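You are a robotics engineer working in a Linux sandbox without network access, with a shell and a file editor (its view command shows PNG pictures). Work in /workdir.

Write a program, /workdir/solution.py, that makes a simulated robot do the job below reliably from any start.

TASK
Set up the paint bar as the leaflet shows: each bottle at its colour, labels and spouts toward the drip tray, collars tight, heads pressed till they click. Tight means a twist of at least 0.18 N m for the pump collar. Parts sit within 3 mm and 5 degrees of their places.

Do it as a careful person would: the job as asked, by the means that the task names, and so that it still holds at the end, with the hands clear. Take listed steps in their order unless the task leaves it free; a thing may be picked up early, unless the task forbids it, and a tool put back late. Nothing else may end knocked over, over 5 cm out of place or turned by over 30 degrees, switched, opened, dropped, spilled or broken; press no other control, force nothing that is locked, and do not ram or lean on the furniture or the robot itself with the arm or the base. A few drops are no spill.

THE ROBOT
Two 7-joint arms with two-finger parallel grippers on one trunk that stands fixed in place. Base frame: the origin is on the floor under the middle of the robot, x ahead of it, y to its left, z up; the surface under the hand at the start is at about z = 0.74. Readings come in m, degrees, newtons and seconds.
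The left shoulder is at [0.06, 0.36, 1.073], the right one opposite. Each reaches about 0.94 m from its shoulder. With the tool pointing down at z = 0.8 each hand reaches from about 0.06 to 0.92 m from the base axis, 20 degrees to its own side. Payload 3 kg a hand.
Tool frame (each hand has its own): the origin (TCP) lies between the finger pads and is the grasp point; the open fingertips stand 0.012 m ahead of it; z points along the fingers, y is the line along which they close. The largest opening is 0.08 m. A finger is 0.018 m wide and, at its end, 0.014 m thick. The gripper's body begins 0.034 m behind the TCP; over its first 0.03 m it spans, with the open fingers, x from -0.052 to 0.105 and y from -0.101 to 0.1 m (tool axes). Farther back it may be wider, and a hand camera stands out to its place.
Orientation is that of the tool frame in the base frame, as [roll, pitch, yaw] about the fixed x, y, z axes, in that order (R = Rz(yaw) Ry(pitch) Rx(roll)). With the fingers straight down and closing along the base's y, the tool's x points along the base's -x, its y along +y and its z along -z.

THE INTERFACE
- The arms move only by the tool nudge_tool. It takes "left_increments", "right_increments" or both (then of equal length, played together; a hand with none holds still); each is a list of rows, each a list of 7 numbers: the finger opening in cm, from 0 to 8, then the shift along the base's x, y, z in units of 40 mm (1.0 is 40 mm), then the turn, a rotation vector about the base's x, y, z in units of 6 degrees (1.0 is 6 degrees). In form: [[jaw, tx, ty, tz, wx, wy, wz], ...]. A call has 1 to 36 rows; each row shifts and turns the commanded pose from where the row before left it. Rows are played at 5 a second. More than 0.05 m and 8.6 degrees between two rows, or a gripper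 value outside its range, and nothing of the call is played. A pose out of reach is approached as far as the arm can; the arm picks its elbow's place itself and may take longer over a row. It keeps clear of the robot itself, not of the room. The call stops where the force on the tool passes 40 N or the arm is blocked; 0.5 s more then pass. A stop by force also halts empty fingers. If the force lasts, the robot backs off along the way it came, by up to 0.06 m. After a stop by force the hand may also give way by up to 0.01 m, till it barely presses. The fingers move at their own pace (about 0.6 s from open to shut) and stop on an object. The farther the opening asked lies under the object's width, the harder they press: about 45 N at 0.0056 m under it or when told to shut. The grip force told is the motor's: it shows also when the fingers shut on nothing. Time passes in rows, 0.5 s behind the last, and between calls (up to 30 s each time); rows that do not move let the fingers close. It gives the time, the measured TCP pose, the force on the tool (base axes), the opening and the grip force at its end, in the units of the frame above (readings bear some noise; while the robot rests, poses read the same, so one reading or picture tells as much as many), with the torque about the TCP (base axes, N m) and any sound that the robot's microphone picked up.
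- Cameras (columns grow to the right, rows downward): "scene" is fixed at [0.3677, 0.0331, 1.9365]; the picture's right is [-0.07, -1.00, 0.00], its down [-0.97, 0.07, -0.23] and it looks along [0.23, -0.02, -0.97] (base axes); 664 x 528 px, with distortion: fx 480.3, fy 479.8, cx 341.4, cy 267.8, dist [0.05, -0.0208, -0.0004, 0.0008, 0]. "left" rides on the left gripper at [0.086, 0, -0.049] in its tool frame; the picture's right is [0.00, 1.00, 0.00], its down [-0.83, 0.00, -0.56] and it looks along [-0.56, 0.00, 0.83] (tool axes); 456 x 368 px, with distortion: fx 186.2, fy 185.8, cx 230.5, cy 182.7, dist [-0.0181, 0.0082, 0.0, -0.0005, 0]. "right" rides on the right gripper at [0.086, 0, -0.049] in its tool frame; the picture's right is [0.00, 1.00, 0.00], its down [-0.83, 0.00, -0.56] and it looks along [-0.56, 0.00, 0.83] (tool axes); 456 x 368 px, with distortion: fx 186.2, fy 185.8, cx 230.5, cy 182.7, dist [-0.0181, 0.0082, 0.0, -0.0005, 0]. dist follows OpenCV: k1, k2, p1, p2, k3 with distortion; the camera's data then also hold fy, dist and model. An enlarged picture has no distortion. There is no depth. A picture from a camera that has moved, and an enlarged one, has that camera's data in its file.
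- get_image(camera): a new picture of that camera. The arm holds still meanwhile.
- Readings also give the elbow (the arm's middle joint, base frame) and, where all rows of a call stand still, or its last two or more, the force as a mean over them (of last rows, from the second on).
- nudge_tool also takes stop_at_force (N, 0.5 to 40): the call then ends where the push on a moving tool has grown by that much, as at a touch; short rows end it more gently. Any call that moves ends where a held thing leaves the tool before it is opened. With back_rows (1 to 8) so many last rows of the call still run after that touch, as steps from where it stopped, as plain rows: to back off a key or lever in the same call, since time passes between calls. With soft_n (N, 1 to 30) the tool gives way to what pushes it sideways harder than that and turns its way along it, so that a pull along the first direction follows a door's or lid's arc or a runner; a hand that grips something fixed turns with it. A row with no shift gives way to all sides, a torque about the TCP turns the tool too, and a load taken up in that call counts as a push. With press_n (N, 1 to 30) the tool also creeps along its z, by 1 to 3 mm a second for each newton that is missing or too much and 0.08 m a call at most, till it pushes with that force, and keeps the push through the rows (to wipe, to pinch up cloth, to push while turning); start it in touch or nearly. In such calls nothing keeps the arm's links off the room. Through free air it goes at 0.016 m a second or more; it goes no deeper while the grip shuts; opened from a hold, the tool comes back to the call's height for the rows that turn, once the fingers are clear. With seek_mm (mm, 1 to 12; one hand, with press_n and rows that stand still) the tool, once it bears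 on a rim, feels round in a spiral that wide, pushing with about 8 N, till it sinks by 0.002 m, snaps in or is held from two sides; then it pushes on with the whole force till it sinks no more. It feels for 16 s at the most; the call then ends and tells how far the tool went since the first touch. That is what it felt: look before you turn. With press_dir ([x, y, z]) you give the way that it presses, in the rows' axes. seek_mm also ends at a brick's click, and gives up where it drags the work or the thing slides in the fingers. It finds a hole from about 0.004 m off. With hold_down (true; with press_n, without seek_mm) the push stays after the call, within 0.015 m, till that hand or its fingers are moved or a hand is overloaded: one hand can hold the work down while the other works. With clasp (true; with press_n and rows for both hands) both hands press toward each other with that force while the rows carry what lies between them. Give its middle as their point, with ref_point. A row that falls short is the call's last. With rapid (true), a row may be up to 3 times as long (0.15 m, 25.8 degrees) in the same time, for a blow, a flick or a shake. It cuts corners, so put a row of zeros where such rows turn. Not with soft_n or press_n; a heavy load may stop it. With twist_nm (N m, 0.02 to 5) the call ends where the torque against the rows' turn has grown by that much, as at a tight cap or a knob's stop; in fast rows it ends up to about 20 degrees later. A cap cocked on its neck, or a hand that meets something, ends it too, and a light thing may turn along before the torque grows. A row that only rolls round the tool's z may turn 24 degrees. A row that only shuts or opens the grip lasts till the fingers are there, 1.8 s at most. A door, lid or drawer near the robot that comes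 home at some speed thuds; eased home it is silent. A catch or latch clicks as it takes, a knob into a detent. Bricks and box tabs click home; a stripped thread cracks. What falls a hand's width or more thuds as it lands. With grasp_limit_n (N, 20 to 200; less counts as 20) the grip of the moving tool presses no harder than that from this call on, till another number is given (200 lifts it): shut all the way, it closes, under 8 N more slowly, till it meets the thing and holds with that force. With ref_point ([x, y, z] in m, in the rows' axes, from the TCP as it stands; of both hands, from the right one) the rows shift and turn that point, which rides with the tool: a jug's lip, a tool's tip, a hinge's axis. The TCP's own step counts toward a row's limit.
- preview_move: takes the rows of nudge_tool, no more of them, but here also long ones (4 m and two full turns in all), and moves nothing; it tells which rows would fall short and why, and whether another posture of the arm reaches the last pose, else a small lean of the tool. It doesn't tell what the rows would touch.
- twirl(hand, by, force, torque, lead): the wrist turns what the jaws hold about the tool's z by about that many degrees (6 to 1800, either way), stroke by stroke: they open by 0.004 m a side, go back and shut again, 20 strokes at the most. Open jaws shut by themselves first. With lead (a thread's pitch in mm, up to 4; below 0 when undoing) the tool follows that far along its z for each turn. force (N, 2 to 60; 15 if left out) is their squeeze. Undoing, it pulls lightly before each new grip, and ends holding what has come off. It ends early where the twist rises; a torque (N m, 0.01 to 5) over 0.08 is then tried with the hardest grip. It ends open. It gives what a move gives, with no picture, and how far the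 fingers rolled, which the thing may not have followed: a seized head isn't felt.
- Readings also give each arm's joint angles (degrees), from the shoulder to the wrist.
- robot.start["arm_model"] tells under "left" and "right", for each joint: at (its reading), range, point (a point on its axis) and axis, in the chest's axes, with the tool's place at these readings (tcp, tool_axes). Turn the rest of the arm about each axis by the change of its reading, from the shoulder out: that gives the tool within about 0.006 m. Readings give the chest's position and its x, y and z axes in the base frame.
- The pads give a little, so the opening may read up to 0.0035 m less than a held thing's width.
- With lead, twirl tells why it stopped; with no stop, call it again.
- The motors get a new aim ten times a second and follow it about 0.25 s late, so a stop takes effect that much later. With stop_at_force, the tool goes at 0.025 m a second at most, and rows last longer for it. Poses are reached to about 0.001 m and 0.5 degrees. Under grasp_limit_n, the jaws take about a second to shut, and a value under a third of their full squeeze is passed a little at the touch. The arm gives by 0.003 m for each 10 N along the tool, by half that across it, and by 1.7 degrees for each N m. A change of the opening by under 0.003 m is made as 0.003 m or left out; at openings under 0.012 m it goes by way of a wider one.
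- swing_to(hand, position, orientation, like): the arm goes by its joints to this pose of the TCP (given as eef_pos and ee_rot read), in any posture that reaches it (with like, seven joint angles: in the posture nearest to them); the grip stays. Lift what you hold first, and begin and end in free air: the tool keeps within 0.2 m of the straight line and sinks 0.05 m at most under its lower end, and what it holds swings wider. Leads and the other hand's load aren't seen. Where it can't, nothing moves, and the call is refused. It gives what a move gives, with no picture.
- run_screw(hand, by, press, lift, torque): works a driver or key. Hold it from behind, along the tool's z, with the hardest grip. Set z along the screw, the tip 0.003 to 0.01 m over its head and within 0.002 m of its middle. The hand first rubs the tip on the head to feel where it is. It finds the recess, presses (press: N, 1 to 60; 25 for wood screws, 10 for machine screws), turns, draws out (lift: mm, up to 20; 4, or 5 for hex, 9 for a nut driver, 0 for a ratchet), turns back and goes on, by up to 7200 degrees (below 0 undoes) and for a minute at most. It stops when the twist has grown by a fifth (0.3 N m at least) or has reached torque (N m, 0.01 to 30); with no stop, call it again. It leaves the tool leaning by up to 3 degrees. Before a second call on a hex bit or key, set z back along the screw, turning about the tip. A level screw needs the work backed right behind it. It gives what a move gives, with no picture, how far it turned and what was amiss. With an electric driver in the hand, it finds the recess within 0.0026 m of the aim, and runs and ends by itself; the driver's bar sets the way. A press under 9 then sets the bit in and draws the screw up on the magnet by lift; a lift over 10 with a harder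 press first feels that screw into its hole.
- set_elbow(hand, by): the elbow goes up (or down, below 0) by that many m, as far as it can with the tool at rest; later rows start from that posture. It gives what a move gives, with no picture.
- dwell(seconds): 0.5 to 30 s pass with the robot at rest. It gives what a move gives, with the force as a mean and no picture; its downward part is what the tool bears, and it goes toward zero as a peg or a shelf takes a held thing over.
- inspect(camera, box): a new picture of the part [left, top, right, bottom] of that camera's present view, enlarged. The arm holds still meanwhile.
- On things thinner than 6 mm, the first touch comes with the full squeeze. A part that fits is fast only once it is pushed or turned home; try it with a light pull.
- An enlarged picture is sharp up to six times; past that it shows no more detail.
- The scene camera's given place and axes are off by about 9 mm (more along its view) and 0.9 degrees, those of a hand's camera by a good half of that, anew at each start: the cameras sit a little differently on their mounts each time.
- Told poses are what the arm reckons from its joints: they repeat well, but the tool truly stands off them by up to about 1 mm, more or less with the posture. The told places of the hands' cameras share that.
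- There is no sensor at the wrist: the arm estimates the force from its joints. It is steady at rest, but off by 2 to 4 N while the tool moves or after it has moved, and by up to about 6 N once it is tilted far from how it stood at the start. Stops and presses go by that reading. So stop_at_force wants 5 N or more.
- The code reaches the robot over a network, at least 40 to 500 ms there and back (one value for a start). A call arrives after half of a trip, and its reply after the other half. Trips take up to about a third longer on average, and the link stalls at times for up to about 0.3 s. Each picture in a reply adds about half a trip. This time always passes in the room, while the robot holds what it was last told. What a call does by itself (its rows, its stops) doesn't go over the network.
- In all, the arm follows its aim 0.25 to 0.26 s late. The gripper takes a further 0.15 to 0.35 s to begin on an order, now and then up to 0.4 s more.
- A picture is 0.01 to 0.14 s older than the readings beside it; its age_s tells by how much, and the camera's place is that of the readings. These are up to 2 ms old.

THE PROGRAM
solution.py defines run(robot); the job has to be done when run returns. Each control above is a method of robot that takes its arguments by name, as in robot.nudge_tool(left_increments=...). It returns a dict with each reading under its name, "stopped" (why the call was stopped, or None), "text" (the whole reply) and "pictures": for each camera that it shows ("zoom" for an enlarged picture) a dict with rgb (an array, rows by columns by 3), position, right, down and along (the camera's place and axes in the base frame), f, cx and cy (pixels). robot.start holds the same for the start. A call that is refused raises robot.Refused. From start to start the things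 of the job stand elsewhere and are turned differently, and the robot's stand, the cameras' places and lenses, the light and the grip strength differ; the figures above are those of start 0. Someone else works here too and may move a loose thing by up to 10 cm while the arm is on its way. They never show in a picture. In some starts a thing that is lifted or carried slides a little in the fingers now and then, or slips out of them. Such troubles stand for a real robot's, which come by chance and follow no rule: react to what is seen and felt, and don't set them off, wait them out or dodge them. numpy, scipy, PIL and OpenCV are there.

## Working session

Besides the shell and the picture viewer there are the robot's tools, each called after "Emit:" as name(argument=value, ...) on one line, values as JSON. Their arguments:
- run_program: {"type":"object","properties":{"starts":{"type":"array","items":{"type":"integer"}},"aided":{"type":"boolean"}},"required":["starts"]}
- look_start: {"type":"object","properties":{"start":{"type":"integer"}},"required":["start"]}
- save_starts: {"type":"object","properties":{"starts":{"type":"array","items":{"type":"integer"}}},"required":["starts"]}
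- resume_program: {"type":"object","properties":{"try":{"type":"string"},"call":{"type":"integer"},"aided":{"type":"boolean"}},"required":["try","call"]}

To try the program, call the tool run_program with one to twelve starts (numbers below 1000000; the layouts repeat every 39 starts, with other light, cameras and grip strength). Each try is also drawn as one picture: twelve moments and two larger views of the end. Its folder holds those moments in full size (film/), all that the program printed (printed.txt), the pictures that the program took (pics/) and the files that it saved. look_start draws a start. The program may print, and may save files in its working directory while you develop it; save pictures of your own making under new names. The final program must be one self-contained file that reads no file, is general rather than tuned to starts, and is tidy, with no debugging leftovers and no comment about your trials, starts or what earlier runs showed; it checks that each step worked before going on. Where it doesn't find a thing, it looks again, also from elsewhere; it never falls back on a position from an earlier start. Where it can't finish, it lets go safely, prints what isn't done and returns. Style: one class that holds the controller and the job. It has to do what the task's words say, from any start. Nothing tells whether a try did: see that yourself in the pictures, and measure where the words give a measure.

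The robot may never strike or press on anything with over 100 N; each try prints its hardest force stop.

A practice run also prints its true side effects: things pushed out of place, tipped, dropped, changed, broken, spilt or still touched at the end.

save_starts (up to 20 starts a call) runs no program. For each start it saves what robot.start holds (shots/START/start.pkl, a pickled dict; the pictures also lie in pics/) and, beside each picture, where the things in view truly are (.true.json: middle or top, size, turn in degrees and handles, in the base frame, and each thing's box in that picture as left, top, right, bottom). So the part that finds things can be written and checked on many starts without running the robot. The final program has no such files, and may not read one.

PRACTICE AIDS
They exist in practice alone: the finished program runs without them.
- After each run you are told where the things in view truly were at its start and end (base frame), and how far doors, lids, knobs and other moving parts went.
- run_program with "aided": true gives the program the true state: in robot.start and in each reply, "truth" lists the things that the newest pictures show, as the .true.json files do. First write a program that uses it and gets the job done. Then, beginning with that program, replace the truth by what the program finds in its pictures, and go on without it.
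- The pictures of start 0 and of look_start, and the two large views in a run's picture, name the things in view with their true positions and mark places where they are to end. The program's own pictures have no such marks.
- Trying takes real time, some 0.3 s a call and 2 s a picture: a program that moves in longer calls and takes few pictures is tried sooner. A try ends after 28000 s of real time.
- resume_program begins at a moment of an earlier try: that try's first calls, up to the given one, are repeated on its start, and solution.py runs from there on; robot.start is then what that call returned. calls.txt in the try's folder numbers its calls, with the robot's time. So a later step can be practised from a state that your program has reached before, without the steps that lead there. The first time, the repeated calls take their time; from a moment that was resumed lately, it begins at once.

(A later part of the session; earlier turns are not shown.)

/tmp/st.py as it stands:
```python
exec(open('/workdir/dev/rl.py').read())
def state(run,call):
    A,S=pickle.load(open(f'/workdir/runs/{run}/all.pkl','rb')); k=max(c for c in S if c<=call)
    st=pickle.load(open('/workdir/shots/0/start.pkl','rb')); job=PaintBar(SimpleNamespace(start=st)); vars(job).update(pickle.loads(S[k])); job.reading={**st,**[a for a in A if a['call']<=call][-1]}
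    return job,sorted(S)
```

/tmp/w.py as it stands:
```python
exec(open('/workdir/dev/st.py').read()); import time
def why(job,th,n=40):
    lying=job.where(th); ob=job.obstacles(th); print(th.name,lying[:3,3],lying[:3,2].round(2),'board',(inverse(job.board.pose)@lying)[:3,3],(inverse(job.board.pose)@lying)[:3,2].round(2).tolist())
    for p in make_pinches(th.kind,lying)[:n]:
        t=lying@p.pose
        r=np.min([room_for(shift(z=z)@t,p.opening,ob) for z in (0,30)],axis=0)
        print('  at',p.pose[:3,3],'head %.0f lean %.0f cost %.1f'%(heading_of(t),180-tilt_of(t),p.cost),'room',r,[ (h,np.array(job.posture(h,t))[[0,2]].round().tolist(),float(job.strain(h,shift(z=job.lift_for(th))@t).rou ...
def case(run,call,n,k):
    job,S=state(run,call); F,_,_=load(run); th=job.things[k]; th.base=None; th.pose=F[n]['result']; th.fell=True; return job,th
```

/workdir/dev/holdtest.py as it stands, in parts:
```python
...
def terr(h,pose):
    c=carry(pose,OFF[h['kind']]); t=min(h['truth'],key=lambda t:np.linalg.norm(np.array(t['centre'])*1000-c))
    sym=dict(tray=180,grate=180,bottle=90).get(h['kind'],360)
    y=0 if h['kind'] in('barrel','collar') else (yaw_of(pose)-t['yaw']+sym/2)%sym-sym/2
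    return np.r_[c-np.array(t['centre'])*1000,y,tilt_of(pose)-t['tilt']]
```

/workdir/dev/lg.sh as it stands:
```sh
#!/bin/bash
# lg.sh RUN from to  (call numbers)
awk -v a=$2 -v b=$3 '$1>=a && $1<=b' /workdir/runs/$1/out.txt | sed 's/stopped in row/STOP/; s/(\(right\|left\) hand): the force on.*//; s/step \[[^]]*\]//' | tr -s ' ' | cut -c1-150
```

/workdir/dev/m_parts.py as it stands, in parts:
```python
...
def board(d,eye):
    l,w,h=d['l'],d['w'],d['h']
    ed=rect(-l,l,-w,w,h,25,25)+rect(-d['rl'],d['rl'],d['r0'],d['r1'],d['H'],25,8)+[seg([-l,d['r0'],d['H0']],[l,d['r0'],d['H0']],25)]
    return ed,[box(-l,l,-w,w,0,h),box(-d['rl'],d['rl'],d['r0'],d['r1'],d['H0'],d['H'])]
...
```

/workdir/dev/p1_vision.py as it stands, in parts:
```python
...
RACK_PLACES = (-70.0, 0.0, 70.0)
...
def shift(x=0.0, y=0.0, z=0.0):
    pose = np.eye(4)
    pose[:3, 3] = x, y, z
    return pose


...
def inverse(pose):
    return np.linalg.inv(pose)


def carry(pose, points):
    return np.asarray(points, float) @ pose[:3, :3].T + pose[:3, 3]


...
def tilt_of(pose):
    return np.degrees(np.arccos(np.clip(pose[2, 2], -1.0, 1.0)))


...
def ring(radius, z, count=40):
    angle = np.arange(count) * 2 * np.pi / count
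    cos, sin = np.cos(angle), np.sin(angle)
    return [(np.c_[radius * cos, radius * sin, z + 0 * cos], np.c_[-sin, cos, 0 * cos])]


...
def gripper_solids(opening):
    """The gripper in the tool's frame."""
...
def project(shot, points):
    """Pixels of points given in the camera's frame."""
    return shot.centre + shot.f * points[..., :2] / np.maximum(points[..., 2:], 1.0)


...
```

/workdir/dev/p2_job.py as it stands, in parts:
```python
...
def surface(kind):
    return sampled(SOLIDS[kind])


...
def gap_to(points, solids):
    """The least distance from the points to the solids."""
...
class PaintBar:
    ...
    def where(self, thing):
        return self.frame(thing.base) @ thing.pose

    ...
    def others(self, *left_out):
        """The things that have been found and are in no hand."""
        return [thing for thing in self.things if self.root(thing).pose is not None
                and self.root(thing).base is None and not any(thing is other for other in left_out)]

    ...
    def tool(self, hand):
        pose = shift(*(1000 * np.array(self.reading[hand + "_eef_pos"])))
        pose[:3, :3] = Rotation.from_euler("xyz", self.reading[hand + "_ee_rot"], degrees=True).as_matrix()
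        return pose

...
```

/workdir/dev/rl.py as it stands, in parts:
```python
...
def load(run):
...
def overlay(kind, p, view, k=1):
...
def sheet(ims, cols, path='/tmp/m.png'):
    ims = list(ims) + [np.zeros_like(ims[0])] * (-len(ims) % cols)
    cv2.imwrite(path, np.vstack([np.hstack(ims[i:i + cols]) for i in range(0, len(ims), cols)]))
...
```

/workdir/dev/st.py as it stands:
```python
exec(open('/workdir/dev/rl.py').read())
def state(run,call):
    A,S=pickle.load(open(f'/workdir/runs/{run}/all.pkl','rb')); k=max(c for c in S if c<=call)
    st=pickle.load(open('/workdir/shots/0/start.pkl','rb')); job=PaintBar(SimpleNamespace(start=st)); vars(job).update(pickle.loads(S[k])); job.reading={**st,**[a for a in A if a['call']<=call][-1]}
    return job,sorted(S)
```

View /tmp/m.png

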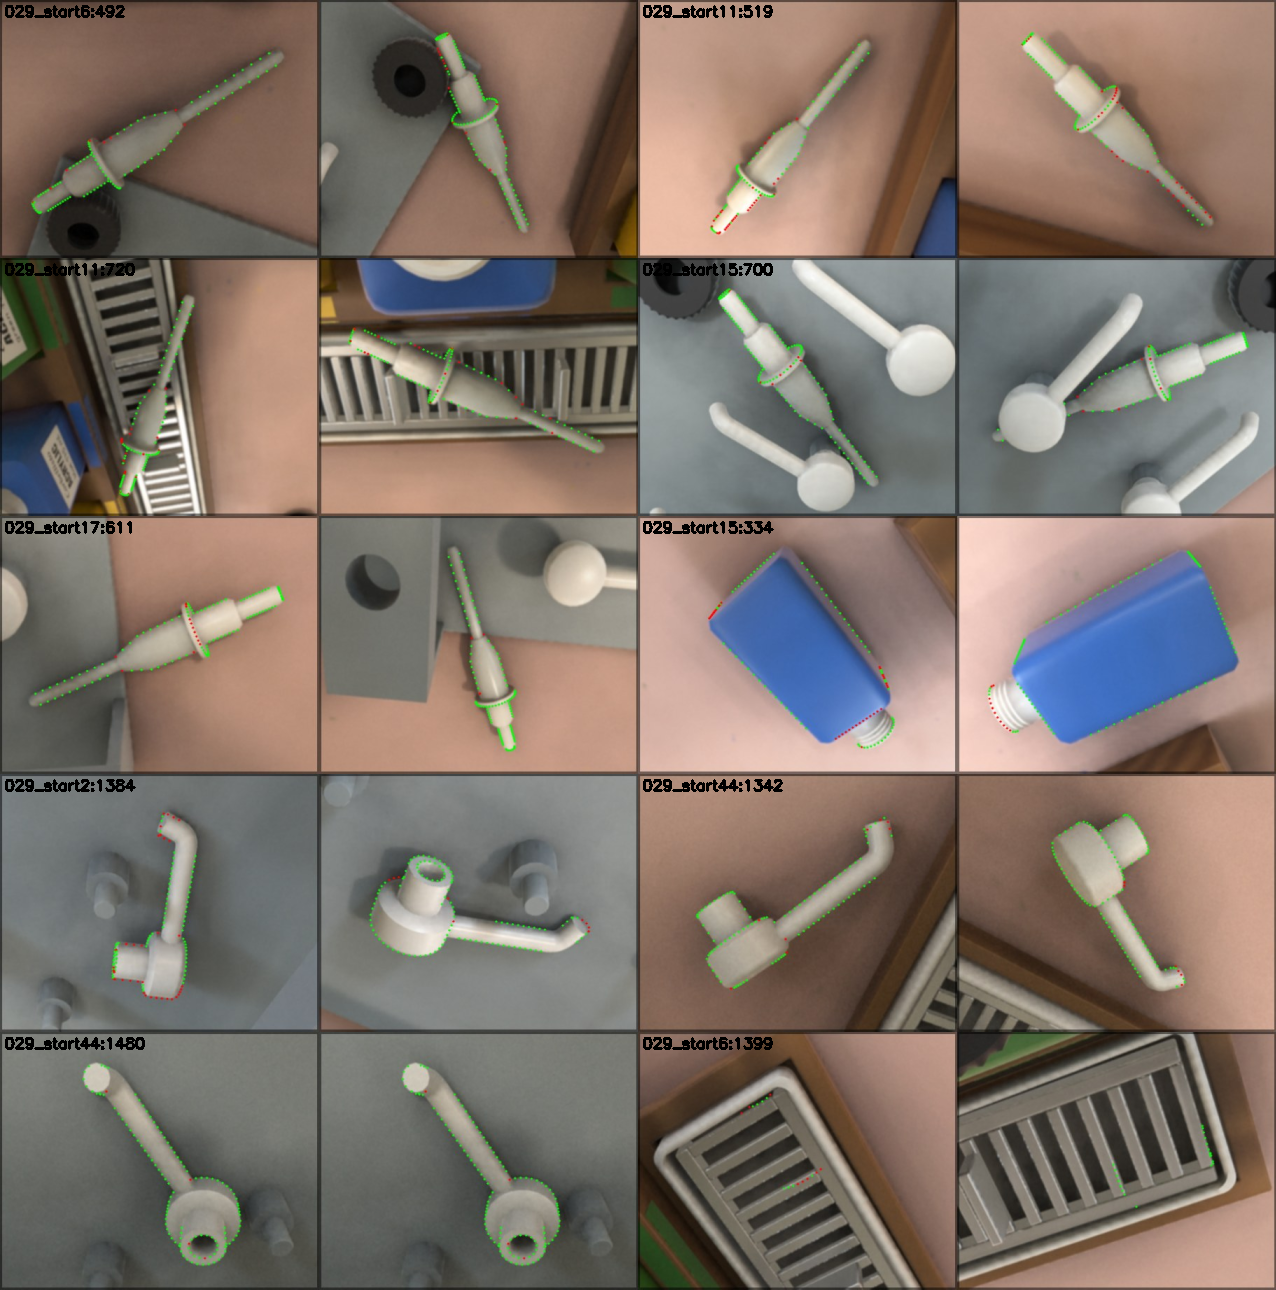

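```bash
cd /workdir && f() { bash dev/lg.sh $1 $2 $3 | grep -v "fit#.* \(stand\|board\|leaflet\|bottle\) n8" | grep -v "fit#.*q 0.[0-4]" | head -${4:-22}; echo; }; f 029_start4 1388 1450; f 029_start6 955 1030; f 029_start13 674 740 12; f 029_start2 1036 1046; f 029_start8 640 710 40
```

```text
1391 2799 put head16 right 0
1391 2799 DROP head row 2
1393 2804 !! the head has slipped out of the fingers
1395 2808 install head16
1395 2808 hunt head16
1395 2808 survey
1440 2925 fit#541 head n3 q 0.87/0.42 at [375.4 70.6 753.2] -145.4 err [ -20.4 -10.8 -156.2] dyaw -90.4 tilt 90.0/0
1440 2925 fit#542 head n3 q 0.83/0.39 at [353.8 94.9 753.5] 30.5 err [ -26.1 -9. -156. ] dyaw 85.5 tilt 90.9/0

959 1936 put head15 right 0
959 1936 DROP head row 2
961 1940 !! the head has slipped out of the fingers
963 1944 install head15
963 1944 hunt head15
963 1944 survey
986 1984 fit#436 barrel n8 q 0.80/0.66 at [611.5 -99.4 753.4] -29.1 err [-0.6 0. 0.4] tilt 82.2/83
986 1984 fit#437 barrel n8 q 0.80/0.65 at [611.5 -99.4 753.5] -29.0 err [-0.7 0. 0.5] tilt 82.3/83
986 1984 fit#447 barrel n8 q 0.80/0.64 at [611.5 -99.5 753.5] -29.1 err [-0.7 -0. 0.5] tilt 82.3/83
986 1984 fit#448 barrel n8 q 0.81/0.66 at [611.4 -99.6 753.5] -29.0 err [-0.7 -0.1 0.4] tilt 82.3/83
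1008 2050 fit#458 head n3 q 0.55/0.49 at [393.1 -11. 740.2] 136.5 err [-290.2 151.1 -23.8] dyaw -140.5 tilt 9.0/1
1008 2050 fit#459 head n3 q 0.52/0.48 at [405.7 -2. 769.7] -65.1 err [-275.2 149.2 -21.8] dyaw 17.9 tilt 170.3/1
1008 2050 fit#461 head n3 q 0.60/0.47 at [411.8 4.9 754.2] -41.0 err [-284.9 120. -23.7] dyaw 42.0 tilt 88.5/1

674 1315 . right 10 [ 790.8 -354.2 852.9] F [0.5, 1.6, 0.9] T [-0.26, -0.12, -0.05] w 0.0358 
679 1324 put barrel13 right 0
679 1324 DROP barrel row 2
680 1326 . right 9 [ 776.1 -284.7 1024.5] F [-1.1, 0.1, -0.2] T [-0.08, -0.2, -0.07] w 0.0272 ['heard: thud']
681 1328 !! the barrel has slipped out of the fingers
683 1331 install barrel13
683 1331 hunt barrel13
683 1331 survey
721 1408 fit#339 barrel n3 q 0.58/0.30 at [564.5 133.3 750.6] -48.2 err [-45.1 9.1 -95. ] tilt 78.4/0
728 1428 fit#341 barrel n3 q 0.65/0.43 at [627.4 41.4 752.6] -75.3 err [-18.1 -33. -91.8] tilt 81.2/0
734 1447 fit#343 barrel n3 q 1.00/0.49 at [593. 94.4 752.2] -52.7 err [-15.1 -31. -91.1] tilt 84.2/0

1039 1968 fit#466 collar n3 q 0.86/0.80 at [ 832.2 -302.9 745.9] 162.2 err [0.3 0.2 0.4] tilt 0.5/0
1039 1968 fit#467 collar n3 q 0.85/0.80 at [ 832.3 -302.8 745.8] -100.5 err [0.3 0.2 0.3] tilt 0.1/0
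1039 1968 fit#468 collar n3 q 0.85/0.79 at [ 832.1 -302.9 745.8] 64.9 err [0.2 0.1 0.3] tilt 0.8/0
1039 1968 fit#470 collar n3 q 0.54/0.51 at [ 832.7 -302.9 761.5] 162.2 err [ 0.2 0.2 -1. ] tilt 176.8/0
1039 1968 plan_pass collar10 
1039 1968 -> plan(right cost 18.1 at [ 0. 0.1 16.4] head -120 lean 1 yaw 0) | None
1039 1968 take collar10 plan(right cost 18.1 at [ 0. 0.1 16.4] head -120 lean 1 yaw 0)
1041 1977 fit#471 collar n1 q 0.77/0.64 at [ 832.4 -302.8 746. ] 162.2 err [0.5 0.3 0.5] tilt 0.5/0
1041 1977 fit#472 collar n4 q 0.87/0.80 at [ 832.6 -302.8 746.3] 162.2 err [0.5 0.2 0.8] tilt 0.4/0
1044 1981 . right 2 [ 833.9 -304.1 794.7] F [-2.4, 1.3, 5.3] T [-0.02, 0.21, -0.04] w 0.0573 STOP 2 
1044 1981 !! the hand was stopped above its goal
1046 1985 install collar10
1046 1985 hunt collar10
1046 1985 survey

640 1342 . right 9 [ 902.4 -223.4 857.8] F [4.7, -1.8, 2.9] T [0.02, 0.79, 0.07] w 0.0358 
645 1352 put barrel12 right 180
647 1359 fit#291 barrel n1 q 0.70/0.36 at [423.7 111.8 967.5] -30.4 err [ 3.8 2.9 -0.9] tilt 6.1/0
647 1359 hold moved [ 2. 0.7 -0.9 3. -5.6 0. ]
648 1359 fit#292 stand n1 q 0.70/0.60 at [439.5 141. 740. ] 149.6 err [-0.5 -0. -0. ] dyaw -0.4 tilt 0.1/0
648 1359 fit#293 stand n9 q 0.76/0.73 at [439.5 140.8 740. ] 149.6 err [-0.5 -0.2 0. ] dyaw -0.4 tilt 0.1/0
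649 1359 fit#294 bottle n1 q 0.91/0.79 at [422.7 111.6 752.1] 149.5 err [-0.3 -0.4 0.1] dyaw 0.5 tilt 0.1/0
649 1359 fit#295 bottle n3 q 0.88/0.84 at [422.9 112.1 751.8] 149.3 err [-0. -0. -0.2] dyaw 0.3 tilt 0.2/0
653 1367 . right 30 [423.3 112.4 969.2] F [2.8, -0.7, 4.6] T [-0.11, 0.52, 0.14] w 0.0129 STOP 5 
658 1377 fit#296 stand n2 q 0.73/0.58 at [440.3 140.4 740. ] 149.7 err [ 0.3 -0.6 0. ] dyaw -0.3 tilt 0.1/0
658 1377 fit#297 stand n2 q 0.73/0.58 at [440.4 140.4 740. ] 149.7 err [ 0.3 -0.6 0. ] dyaw -0.3 tilt 0.1/0
658 1377 fit#298 stand n2 q 0.71/0.53 at [440.4 140.4 740. ] 149.8 err [ 0.4 -0.6 0. ] dyaw -0.2 tilt 0.1/0
662 1385 fit#299 bottle n2 q 0.92/0.86 at [422.8 111.7 751.8] 148.7 err [-0.2 -0.4 -0.2] dyaw -0.3 tilt 0.2/0
662 1385 fit#300 bottle n2 q 0.91/0.86 at [422.8 111.7 751.8] 148.7 err [-0.2 -0.4 -0.2] dyaw -0.3 tilt 0.2/0
662 1385 fit#301 bottle n2 q 0.91/0.86 at [422.8 111.7 751.8] 148.7 err [-0.2 -0.4 -0.2] dyaw -0.3 tilt 0.2/0
664 1392 fit#302 barrel n1 q 0.79/0.41 at [422.1 110. 969.7] -30.1 err [ 4.1 1.8 -0.8] tilt 0.5/7
664 1392 hold moved [-0.1 -0.4 0.1 -0.1 0.2 0. ]
665 1392 fit#303 stand n1 q 0.69/0.55 at [440. 140.4 740. ] 149.9 err [-0. -0.6 -0. ] dyaw -0.1 tilt 0.1/0
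665 1392 fit#304 stand n3 q 0.72/0.63 at [440.2 140.4 739.9] 149.8 err [ 0.2 -0.6 -0.1] dyaw -0.2 tilt 0.1/0
666 1392 fit#305 bottle n1 q 0.84/0.69 at [422.9 111.4 751.8] 149.1 err [-0. -0.6 -0.2] dyaw 0.1 tilt 0.1/0
666 1392 fit#306 bottle n3 q 0.89/0.85 at [422.8 111.7 752. ] 148.7 err [-0.2 -0.5 -0. ] dyaw -0.3 tilt 0.2/0
670 1398 . right 30 [423.4 112.1 969.2] F [2.2, -1.4, 3.0] T [-0.12, 0.55, 0.06] w 0.0129 STOP 4 
675 1409 fit#307 stand n2 q 0.79/0.76 at [439.7 140.7 740. ] 149.7 err [-0.3 -0.3 0. ] dyaw -0.3 tilt 0.1/0
675 1409 fit#308 stand n2 q 0.79/0.76 at [439.7 140.7 740. ] 149.7 err [-0.3 -0.3 0. ] dyaw -0.3 tilt 0.1/0
675 1409 fit#309 stand n2 q 0.80/0.77 at [439.8 140.7 740. ] 149.7 err [-0.2 -0.4 0. ] dyaw -0.3 tilt 0.1/0
679 1417 fit#310 bottle n2 q 0.95/0.90 at [422.4 111.7 751.4] 149.3 err [-0.5 -0.4 -0.6] dyaw 0.3 tilt 0.1/0
679 1417 fit#311 bottle n2 q 0.95/0.90 at [422.4 111.7 751.4] 149.3 err [-0.5 -0.4 -0.6] dyaw 0.3 tilt 0.1/0
679 1417 fit#312 bottle n2 q 0.95/0.90 at [422.4 111.7 751.4] 149.3 err [-0.5 -0.4 -0.6] dyaw 0.3 tilt 0.1/0
681 1424 fit#313 barrel n1 q 0.91/0.45 at [422.2 110.9 968.1] -30.0 err [ 4.1 1.9 -1.4] tilt 0.1/7
681 1424 hold moved [-0.1 -0.2 0. -0.1 0.2 0. ]
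682 1424 fit#314 stand n1 q 0.78/0.67 at [439.9 140.4 740. ] 149.8 err [-0.1 -0.6 0. ] dyaw -0.2 tilt 0.1/0
682 1424 fit#315 stand n3 q 0.79/0.77 at [439.8 140.6 740. ] 149.7 err [-0.2 -0.4 0. ] dyaw -0.3 tilt 0.1/0
683 1424 fit#316 bottle n1 q 0.84/0.71 at [422.8 111.3 751.5] 149.6 err [-0.1 -0.7 -0.5] dyaw 0.6 tilt 0.1/0
683 1424 fit#317 bottle n3 q 0.89/0.85 at [422.5 111.6 751.8] 148.8 err [-0.4 -0.5 -0.2] dyaw -0.2 tilt 0.1/0
687 1430 . right 30 [422.8 112.2 968.9] F [3.8, -1.3, 2.2] T [-0.16, 0.68, 0.02] w 0.0129 STOP 4 
693 1441 fit#318 stand n2 q 0.79/0.77 at [439.8 140.8 740. ] 149.8 err [-0.2 -0.2 0. ] dyaw -0.2 tilt 0.1/0
693 1441 fit#319 stand n2 q 0.79/0.77 at [439.8 140.8 740. ] 149.8 err [-0.2 -0.2 0. ] dyaw -0.2 tilt 0.1/0
693 1441 fit#320 stand n2 q 0.81/0.78 at [439.8 140.8 740. ] 149.7 err [-0.2 -0.2 0. ] dyaw -0.3 tilt 0.1/0
698 1451 fit#321 bottle n2 q 0.95/0.90 at [422.3 111.6 751.9] 149.3 err [ 0.4 0.5 -0.1] dyaw 0.3 tilt 0.1/0
698 1451 fit#322 bottle n2 q 0.95/0.90 at [422.3 111.6 751.9] 149.3 err [ 0.4 0.5 -0.1] dyaw 0.3 tilt 0.1/0
```

```bash
cd /workdir && cat > /tmp/a.py <<'E'
exec(open('/workdir/dev/st.py').read())
ims=[]
for run,call,P in (('029_start4',1420,(686,-334,769)),('029_start6',990,(707,-212,769)),('029_start13',710,(791,-355,830))):
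    F,shot,shots=load(run); A,S=pickle.load(open(f'runs/{run}/all.pkl','rb'))
    cs=[c for c in shots if call-30<c<call+10 and shots[c]['hand']=='right']
    print(run,cs,[ (t['name'],t['centre'],t['yaw'],t['tilt']) for a in A if a['call']==cs[-1] for t in a['truth'] if np.linalg.norm(np.array(t['centre'])*1000-P)<40])
    for c in cs[-4:]:
        s=shot(c); u=project(s,carry(inverse(s.camera),P)); M=np.array([[4,0,150-4*u[0]],[0,4,150-4*u[1]]],float)
        ims.append(cv2.warpAffine(s.image.astype(np.uint8)[...,::-1],M,(300,300),flags=cv2.INTER_CUBIC))
sheet(ims,4)
E
python3 /tmp/a.py;  f() { bash dev/lg.sh $1 $2 $3 | grep -v "fit#.* \(stand\|board\|leaflet\|bottle\) n" | grep -v "fit#.*q 0.[0-4]" | head -${4:-22}; echo; }; f 029_start8 585 646 30;  f 029_start8 865 890 30
```

```text
029_start4 [1409, 1411, 1413, 1415, 1418, 1421, 1424, 1426, 1428] [('pump head', [0.686, -0.334, 0.769], -91.0, 35)]
029_start6 [979, 981, 983, 985, 988, 991, 994, 996, 998] [('pump head', [0.707, -0.212, 0.77], -85.0, 33), ('drying board', [0.724, -0.211, 0.788], -83.0, 0)]
029_start13 [697, 700, 702, 705, 709, 711, 714] [('pump barrel', [0.791, -0.355, 0.813], -96.0, 0)]
585 1231 . right 9 [ 902. -223. 857.] F [3.3, -2.2, 4.1] T [0.0, 0.51, 0.12] w 0.0358 
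590 1241 put barrel12 right 180
590 1241 DROP barrel row 0
591 1243 . right 7 [ 882.2 -209.5 1028.8] F [3.8, -1.2, 2.2] T [0.02, 0.55, -0.07] w 0.0269 ['heard: thud']
592 1245 !! the barrel has slipped out of the fingers
594 1249 install barrel12
594 1249 hunt barrel12
594 1249 survey
624 1308 fit#280 barrel n3 q 0.93/0.88 at [ 902. -223.2 836.8] -69.6 err [ 0. -0.2 1.3] tilt 0.1/0
624 1308 fit#281 barrel n3 q 0.93/0.88 at [ 902. -223.2 836.8] -69.6 err [ 0. -0.2 1.3] tilt 0.1/0
624 1308 fit#282 barrel n3 q 0.94/0.89 at [ 902. -223.2 836.8] -69.6 err [ 0. -0.2 1.3] tilt 0.1/0
635 1332 fit#286 barrel n3 q 0.94/0.89 at [ 902.1 -223.4 836.4] -69.6 err [ 0.1 -0.4 0.9] tilt 0.0/0
635 1332 fit#287 barrel n3 q 0.94/0.89 at [ 902.1 -223.4 836.4] -69.6 err [ 0.1 -0.4 0.9] tilt 0.0/0
635 1332 fit#288 barrel n3 q 0.94/0.89 at [ 902.1 -223.4 836.4] -69.6 err [ 0.1 -0.4 0.9] tilt 0.0/0
635 1332 take barrel12 plan(right cost 3.3 at [ 0. 0. 20.9] head 60 lean 36 yaw 180)
637 1336 fit#289 barrel n1 q 0.77/0.66 at [ 902.2 -223.6 836.5] -69.6 err [ 0.2 -0.6 1. ] tilt 0.1/0
637 1336 fit#290 barrel n4 q 0.88/0.84 at [ 902. -223.5 836.4] -69.6 err [-0. -0.5 0.9] tilt 0.1/0
640 1342 . right 9 [ 902.4 -223.4 857.8] F [4.7, -1.8, 2.9] T [0.02, 0.79, 0.07] w 0.0358 
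645 1352 put barrel12 right 180

868 1791 fit#396 barrel n3 q 0.79/0.74 at [423.1 111.3 864.6] 179.6 err [0.2 0.4 1.1] tilt 0.5/0
868 1791 fit#397 barrel n3 q 0.82/0.77 at [423.1 111.3 864.6] 179.7 err [0. 0.5 1.1] tilt 0.3/0
868 1791 fit#398 barrel n3 q 0.82/0.77 at [423.1 111.3 864.6] 179.7 err [0. 0.5 1.1] tilt 0.3/0
868 1791 install barrel13
877 1810 fit#402 barrel n2 q 0.90/0.80 at [ 926.3 -289.1 836.4] -69.6 err [-0.7 -0. 0.9] tilt 0.1/0
877 1810 fit#403 barrel n2 q 0.91/0.80 at [ 926.3 -289.1 836.4] -69.6 err [-0.7 -0. 0.9] tilt 0.1/0
877 1810 fit#404 barrel n2 q 0.89/0.79 at [ 926.3 -289.1 836.4] -69.6 err [-0.7 -0. 0.9] tilt 0.1/0
877 1810 take barrel13 plan(right cost 4.5 at [ 0. 0. 20.9] head 60 lean 36 yaw 180)
879 1814 fit#405 barrel n1 q 0.75/0.64 at [ 926.6 -289. 836.4] -69.6 err [-0.4 0. 0.9] tilt 0.1/0
879 1814 fit#406 barrel n3 q 0.85/0.81 at [ 926.3 -289.1 836.5] -69.6 err [-0.7 0. 1. ] tilt 0.2/0
882 1820 . right 9 [ 926.2 -288.9 856.7] F [2.3, -1.4, 3.0] T [-0.1, 0.7, 0.11] w 0.0364 
887 1830 put barrel13 right 180
889 1838 fit#407 barrel n1 q 0.78/0.44 at [362.3 149.1 967.8] -30.5 err [ 4.6 2.1 -0.6] tilt 6.4/0
889 1838 hold moved [ 2.2 0.6 -0.6 3. -5.8 0. ]
```

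View /tmp/m.png

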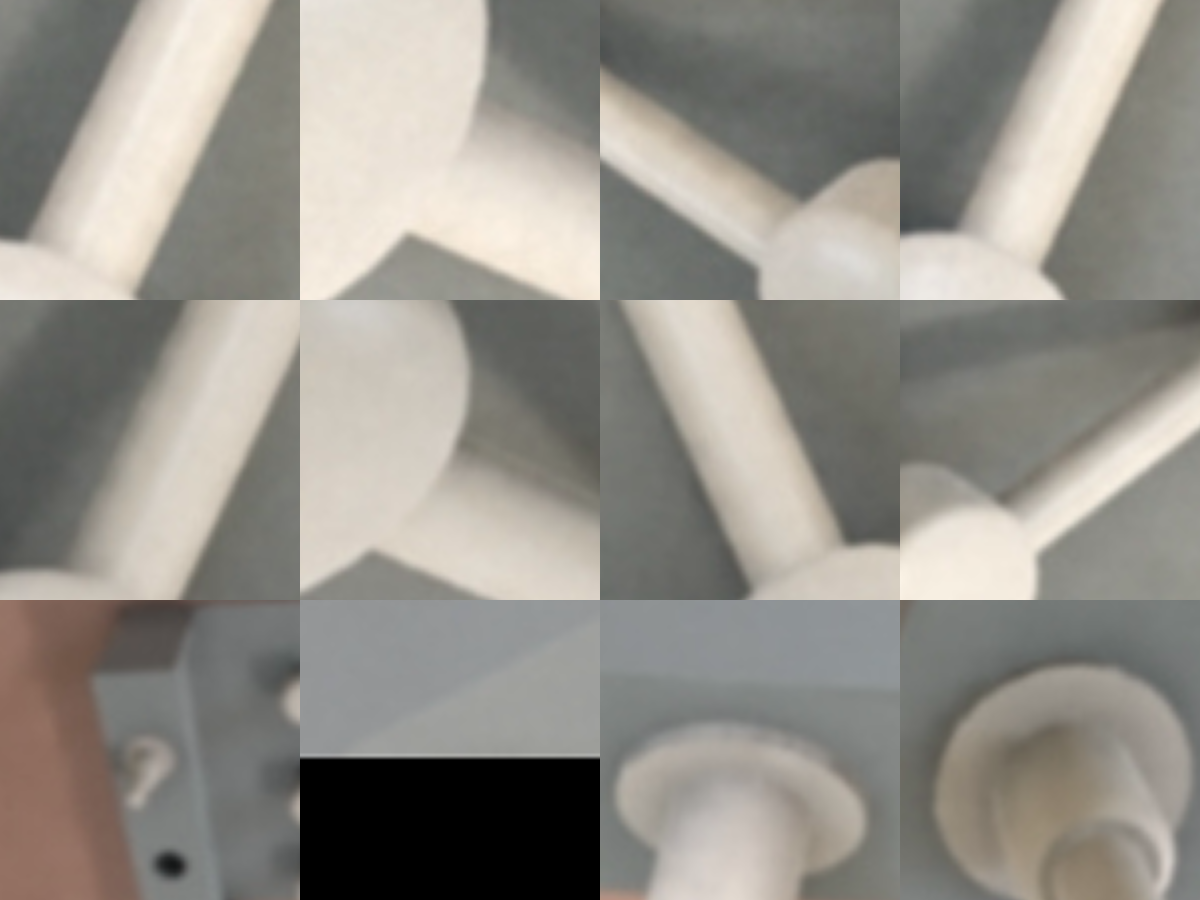

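```bash
cd /workdir && cat dev/holds.py dev/holdtest.py; python3 -c "
import cv2,numpy as np
cv2.imwrite('/tmp/m.png',np.hstack([cv2.imread(f'/workdir/runs/029_start8/fit{n}.jpg') for n in (407,291,302)]))"; grep -h "take barrel.*lean 36" runs/02[5-9]_start*/out.txt | wc -l; grep -h "take barrel" runs/02[5-9]_start*/out.txt | wc -l; for d in runs/02[5-9]_start*; do grep -A14 "take barrel.*lean 36" $d/out.txt | grep "hold moved" | sed "s|^|$d|" ; done | tr -s ' ' | head -30
```

```text
# collects every recorded check_hold (prior pose, view, truth) into /tmp/holds.pkl
exec(open('/workdir/dev/rl.py').read()); import glob,re
H=[]
for d in sorted(sum((glob.glob(f'/workdir/runs/{r}_start*') for r in sys.argv[1:]),[])):
    run=d.split('/')[-1]; F,shot,shots=load(run); L=open(d+'/out.txt').read().split('\n')
    for i,l in enumerate(L):
        m=re.search(r'hold moved \[(.*)\]',l)
        if not m: continue
        n=int(re.search(r'fit#(\d+)',L[i-1]).group(1)); f=F[n]; mv=np.array([float(v) for v in m.group(1).split()])
        c,cam,bl=f['views'][0]
        H.append(dict(run=run,n=n,kind=f['kind'],prior=nudged(f['prior'],-mv),old=f['prior'],truth=f['truth'],shot=shots[c],cam=cam,bl=bl))
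pickle.dump(H,open('/tmp/holds.pkl','wb')); print(len(H))
exec(open('/workdir/dev/rl.py').read()); import time
H=pickle.load(open('/tmp/holds.pkl','rb'))
def view(h):
    d=h['shot']; s=SimpleNamespace(**{**d,'image':cv2.imdecode(d['jpg'],1).astype(np.float32),'free':cv2.imdecode(d['free'],0).astype(np.float32)/255})
    return [(s,h['cam'],[(p,SOLIDS[n] if isinstance(n,str) else n) for p,n in h['bl']])]
def terr(h,pose):
    c=carry(pose,OFF[h['kind']]); t=min(h['truth'],key=lambda t:np.linalg.norm(np.array(t['centre'])*1000-c))
    sym=dict(tray=180,grate=180,bottle=90).get(h['kind'],360)
    y=0 if h['kind'] in('barrel','collar') else (yaw_of(pose)-t['yaw']+sym/2)%sym-sym/2
    return np.r_[c-np.array(t['centre'])*1000,y,tilt_of(pose)-t['tilt']]
24
135
runs/025_start1406 801 hold moved [-0.1 -0.3 -0.7 -0.2 -0.1 -0.1]
runs/025_start1439 864 hold moved [ 0.3 -0.1 0.7 0.1 -0.1 0. ]
runs/025_start41472 849 hold moved [-0.1 -0.1 0.2 0.2 0.1 0. ]
runs/025_start41506 909 hold moved [-0.1 -0.2 0.2 0.1 -0.1 0. ]
runs/025_start42304 592 hold moved [-0. 0. 0. 0.1 0.1 0. ]
runs/025_start46257 550 hold moved [ 0.1 -0.2 -0.1 -0.1 0.1 -0. ]
runs/025_start47332 600 hold moved [ 0.1 -0.2 0. 0. 0.1 0. ]
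runs/025_start47366 662 hold moved [0.1 0.1 0.2 0.1 0. 0. ]
runs/025_start47401 726 hold moved [ 0.2 0.1 0.3 -0. -0.1 -0. ]
runs/025_start50322 680 hold moved [ 0.1 0.2 -0.3 0. 0.1 0. ]
runs/025_start7583 1375 hold moved [ 0.2 -0.1 -0.1 0.1 0.1 0. ]
runs/027_start42299 585 hold moved [0.1 0.1 0.2 0.5 0.2 0.2]
runs/027_start46291 662 hold moved [0.2 0.3 0. 0.1 0.2 0. ]
runs/027_start7280 608 hold moved [ 0.2 -0.2 -0.3 -0.1 0.1 -0. ]
runs/027_start85270 543 hold moved [ 0.3 -0.2 -0.3 -0. -0. -0. ]
runs/028_start3308 555 hold moved [ 0.2 -0.3 0. -0.1 -0.2 -0. ]
runs/029_start2644 1254 hold moved [0.3 0.1 0.1 0.1 0.1 0. ]
runs/029_start2684 1324 hold moved [ 0.2 0.1 -0.2 0.2 0. 0.1]
runs/029_start8647 1359 hold moved [ 2. 0.7 -0.9 3. -5.6 0. ]
runs/029_start8889 1838 hold moved [ 2.2 0.6 -0.6 3. -5.8 0. ]
```

View /tmp/m.png

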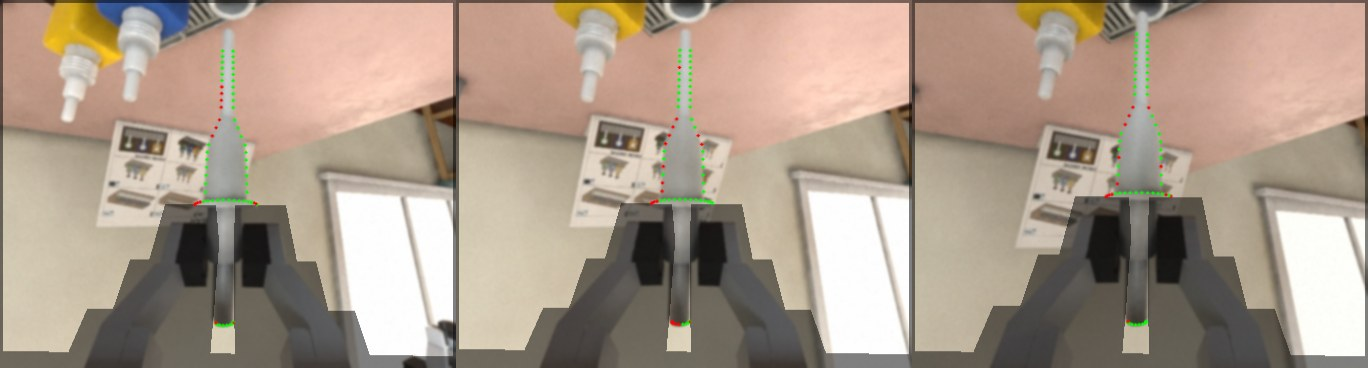

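```bash
cd /workdir && sed -i "s|for d in sorted(sum((glob.glob(f'/workdir/runs/{r}_start\*') for r in sys.argv\[1:\]),\[\])):|import os\nfor d in sorted(sum((glob.glob(f'/workdir/runs/{r}_start*') for r in sys.argv[1:]),[])):\n    if not os.path.exists(d+'/fits.pkl'): continue|" dev/holds.py && python3 dev/holds.py 027 028 029 && cat > /tmp/a.py <<'E'
exec(open('/workdir/dev/holdtest.py').read())
import collections
print(collections.Counter(h['kind'] for h in H))
for h in H:
    if not h['truth']: continue
    a,b=terr(h,h['prior']),terr(h,h['old'])
    if abs(a[4])>1.3 or abs(b[4])>1.3: print(h['run'],h['n'],h['kind'],'prior',a,'fit',b,'tilts %.1f %.1f'%(tilt_of(h['prior']),tilt_of(h['old'])))
E
python3 /tmp/a.py
```

```text
377
Counter({'bottle': 89, 'collar': 77, 'barrel': 75, 'head': 72, 'tray': 34, 'grate': 30})
027_start0 33 tray prior [ 0.8 -0.6  1.9 -0.6 -0.6] fit [ 2.6 -1.1 -4.9 -1.   9.7] tilts 0.4 10.7
027_start14 25 tray prior [-0.2  0.2  2.8  0.2 -0.8] fit [0.  0.5 0.6 0.  2.1] tilts 0.2 3.1
027_start46 238 head prior [ 2.4 -0.1 -1.   5.5 -1.9] fit [-0.2 -0.6 -0.8 -0.2 -1.6] tilts 0.1 0.4
027_start46 264 head prior [-1.8 -1.3  0.5 -5.4 -1.6] fit [ 0.5  0.3 -0.4 -0.2 -0.3] tilts 0.4 1.7
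027_start52 293 barrel prior [-0.5  0.2 -0.8  0.   0.5] fit [-1.4  0.9 -0.2  0.   1.6] tilts 0.5 1.6
027_start52 381 head prior [ -1.2  -0.7   9.4  -0.6 -14.9] fit [ 0.7  0.2  1.2  0.1 -5.6] tilts 0.1 9.4
027_start56 33 tray prior [ 0.2 -0.1  2.1 -0.2 -0.7] fit [ 1.4 -0.1  0.2 -0.   1.7] tilts 0.3 2.7
027_start56 40 tray prior [ 2.1 -0.4  0.3  0.2 -2.6] fit [ 2.5 -0.4 -0.8  0.3 -2. ] tilts 0.4 1.0
027_start56 47 tray prior [ 1.9  0.1 -0.5  0.5 -2.8] fit [ 2.2  0.1 -0.8  0.5 -2.9] tilts 0.2 0.1
027_start56 54 tray prior [ 2.5  0.3 -0.1  0.6 -2.9] fit [ 2.7  0.3 -0.3  0.7 -2.8] tilts 0.1 0.2
027_start56 57 tray prior [ 2.2  0.3 -0.6  0.4 -2.9] fit [ 2.2  0.3 -0.6  0.4 -2.9] tilts 0.1 0.1
027_start56 126 barrel prior [ 0.2 -0.1  1.1  0.   0.2] fit [-0.9  2.3  1.2  0.   3.2] tilts 0.2 3.2
027_start7 153 collar prior [-0.2 -0.1 -0.1  0.  -1.8] fit [ 0.1  0.1  0.   0.  -1.4] tilts 0.2 0.6
027_start7 182 head prior [-0.2 -0.4  1.2 -0.2 -1.7] fit [-0.3  0.1  0.9 -0.3 -1.1] tilts 0.3 0.9
027_start9 25 tray prior [-0.8 -2.9  1.8  0.3 -1. ] fit [-1.  -2.7 -2.4  0.6  1.4] tilts 0.0 2.4
027_start9 39 tray prior [-1.3  0.2  1.5  0.2 -1.7] fit [-1.3  0.4  1.8  0.3 -1.7] tilts 0.3 0.3
028_start10 258 collar prior [-0.4 -0.  -0.7  0.  -1.9] fit [-0.3 -0.   0.4  0.  -1.2] tilts 0.1 0.8
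028_start10 274 head prior [ 0.4 -0.2 -0.6 -0.8 -1.8] fit [-0.5 -0.1  1.1  0.1  1.2] tilts 0.2 3.2
028_start10 290 head prior [ 0.2 -0.7 -0.4 -1.1 -1.9] fit [-1.  -1.  -0.3  1.  -1.9] tilts 0.1 0.1
028_start19 159 collar prior [ 0.   0.5 -0.7  0.  -1.7] fit [ 0.  -0.2 -0.   0.  -0.9] tilts 0.3 1.1
028_start19 211 head prior [-0.2  1.7 -1.2 -2.4 -1.8] fit [-0.   1.  -0.9 -1.8 -1.6] tilts 0.2 0.4
028_start3 45 tray prior [ 0.  -0.   5.9  0.3 -1.8] fit [-0.3 -0.5  0.1  0.2 -0.5] tilts 0.2 1.5
028_start3 288 collar prior [ 0.6  0.4  0.6  0.  -1.8] fit [ 1.   0.3  0.6  0.  -1.6] tilts 0.2 0.4
028_start52 276 head prior [-0.6  0.4 -0.9  0.2  0.3] fit [-0.4  0.1 -0.4  0.7  1.3] tilts 0.3 1.3
028_start56 119 barrel prior [ 0.3 -0.1 -0.2  0.   0.1] fit [-0.1  0.8 -0.1  0.   1.3] tilts 0.1 1.3
028_start56 169 collar prior [-0.2 -0.2 -1.2  0.  -2.8] fit [-0.3 -0.3 -0.6  0.  -0.2] tilts 0.2 2.8
028_start56 205 collar prior [-0.6  0.2 -0.9  0.  -3.9] fit [-0.7  0.  -0.6  0.   0.5] tilts 0.1 4.5
028_start9 229 barrel prior [ 0.2  0.2 -0.4  0.   0.2] fit [-0.9  0.5  0.   0.   1.7] tilts 0.2 1.7
028_start9 247 collar prior [-0.2  0.6 -0.2  0.  -1.7] fit [ 0.4  0.2 -0.2  0.  -1.3] tilts 0.3 0.7
029_start17 456 collar prior [ 0.2  0.1 -0.6  0.  -1.9] fit [ 0.   0.1 -0.6  0.  -1.2] tilts 0.1 0.8
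029_start17 533 head prior [  1.1   0.7   7.4  -1.  -15.9] fit [-1.5  1.6 -0.1 -0.3 -2.5] tilts 0.1 13.5
029_start2 557 head prior [ 0.   1.7 -1.4  1.7 -2.8] fit [-0.3  0.8 -1.2  0.7 -2.4] tilts 0.2 0.6
029_start4 45 tray prior [ 1.3  0.4  2.5  0.  -1.8] fit [ 0.8  0.4 -0.4 -0.5 -0.3] tilts 0.2 1.7
029_start4 425 collar prior [-0.4 -0.6 -0.5  0.  -1.7] fit [-0.8  0.1  0.2  0.  -0.8] tilts 0.3 1.2
029_start44 851 head prior [ 0.2  0.5 -1.  -1.7 -1.8] fit [ 0.4 -0.6 -0.4  0.3 -1.1] tilts 0.2 0.9
029_start44 964 head prior [-2.5  2.1 -0.7 -7.7 -1.7] fit [-0.8 -0.4 -0.6 -0.4 -1.3] tilts 0.3 0.7
```

```bash
cd /workdir && cat > /tmp/a.py <<'E'
exec(open('/workdir/dev/rl.py').read())
ims=[]
for run,n in (('029_start6',264),('029_start17',329)):
    F,shot,shots=load(run); f=F[n]
    for s,cam,bl in f['V']():
        P=inverse(cam)@f['result']; u=project(s,carry(P,(0,0,-82))); k=30*carry(P,(0,0,-82))[2]/s.f/1.5; M=np.array([[k,0,200-k*u[0]],[0,k,150-k*u[1]]],float)
        im=cv2.warpAffine(s.image.astype(np.uint8)[...,::-1],M,(400,300),flags=cv2.INTER_CUBIC)
        for z in (-85,-82,-79):
            for q in project(s,carry(P,ring(3,z,16)[0][0])): cv2.circle(im,tuple(int(v) for v in (q-u)*k+(200,150)),1,(0,0,255) if z==-85 else (0,200,0),-1)
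        ims.append(im)
sheet(ims,3)
E
python3 /tmp/a.py
```

```text
(no output)
```

View /tmp/m.png

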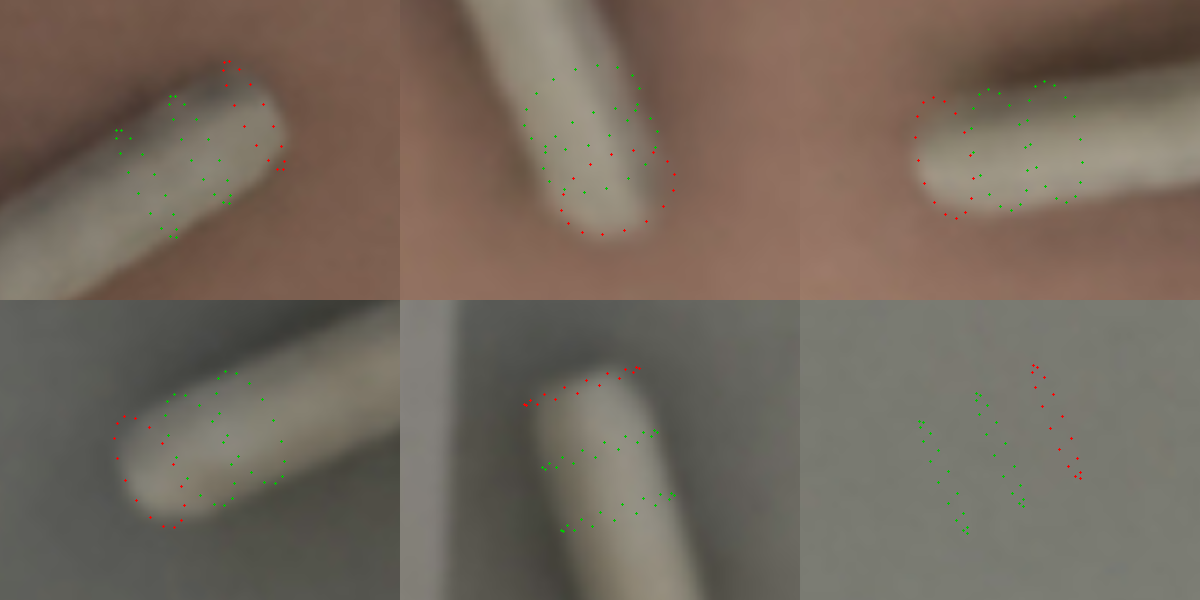

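```bash
cd /workdir && cat > /tmp/a.py <<'E'
exec(open('/tmp/w.py').read())
job,th=case('029_start2',1044,472,10)
A,S=pickle.load(open('runs/029_start2/all.pkl','rb'))
for a in A:
    if 1040<=a['call']<=1046 and a['name']=='nudge_tool': print(a['call'],a['right_eef_pos'],a['right_ee_rot'],a['right_wrist_force'],a['right_ft_torque'],a['right_joint angles'],a['stopped'])
t=job.tool('right'); B=inverse(job.board.pose); print('tool in board',(B@t)[:3].round(2).tolist(), 'collar',(B@th.pose)[:3,3])
for o in job.others(th):
    p=carry(inverse(t),carry(job.where(o),surface(o.kind))); g=[gap_to(p,[s]) for s in gripper_solids(57)]
    if min(g)<25: print(o.name,np.array(g))
F,shot,shots=load('029_start2')
ims=[overlay('collar',F[472]['result'],v) for v in F[472]['V']()]
f=F[599]
for s,cam,bl in f['V']()[:2]:
    im=s.image.astype(np.uint8)[...,::-1].copy(); P=inverse(cam)@job.board.pose
    for x in RACK_PLACES:
        for r,z in ((7,6),(7,20),(3,32)):
            for q in project(s,carry(P@shift(x,12.5),ring(r,z,16)[0][0])): cv2.circle(im,tuple(int(v+.5) for v in q),1,(0,0,255),-1)
    ims.append(im)
sheet(ims,3)
E
python3 /tmp/a.py
```

```text
1040 [0.8323, -0.3027, 0.8055] [-179.7, 0.1, -137.8] [-0.1, 1.4, 1.1] [-0.1, 0.08, 0.01] [3.7, 61.9, 0.9, 60.7, -1.0, 57.1, -37.5] None
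1042 [0.8327, -0.3037, 0.7939] [179.7, 0.6, -137.4] [-9.6, -0.3, 21.5] [0.28, 0.64, 0.17] [4.6, 63.5, -0.9, 59.5, 1.6, 56.7, -39.3] None
1043 [0.833, -0.3039, 0.7937] [179.7, 0.5, -137.4] [-13.5, -2.7, 32.4] [0.46, 0.96, 0.27] [4.6, 63.8, -0.9, 59.0, 1.6, 57.1, -39.3] None
1044 [0.8339, -0.3041, 0.7947] [179.3, 0.4, -137.6] [-2.4, 1.3, 5.3] [-0.02, 0.21, -0.04] [4.4, 63.8, -0.7, 58.6, 1.7, 57.6, -39.2] stopped in row 2 (right hand): the force on the tool passed its limit at 46 N (the readings are from after the stop); the commanded pose is now the measured one
1045 [0.8339, -0.3044, 0.7948] [179.3, 0.5, -137.7] [-0.1, 0.9, 0.0] [-0.12, 0.09, 0.0] [4.3, 63.7, -0.6, 58.8, 1.7, 57.5, -39.1] None
1046 [0.8336, -0.304, 0.8428] [179.7, 0.5, -137.7] [0.0, -1.4, 0.3] [0.15, 0.01, -0.13] [4.5, 58.5, -0.7, 61.1, 1.3, 60.2, -38.8] None
tool in board [[0.29, -0.96, -0.01, 93.64], [-0.96, -0.29, 0.0, -7.01], [-0.01, 0.01, -1.0, 54.89]] collar [92.  -7.6  6.5]
head [41.6 69.3 74.1 57.7 99.  99.   0.7 34.3 18.6 39.3 30.8 46.8]
```

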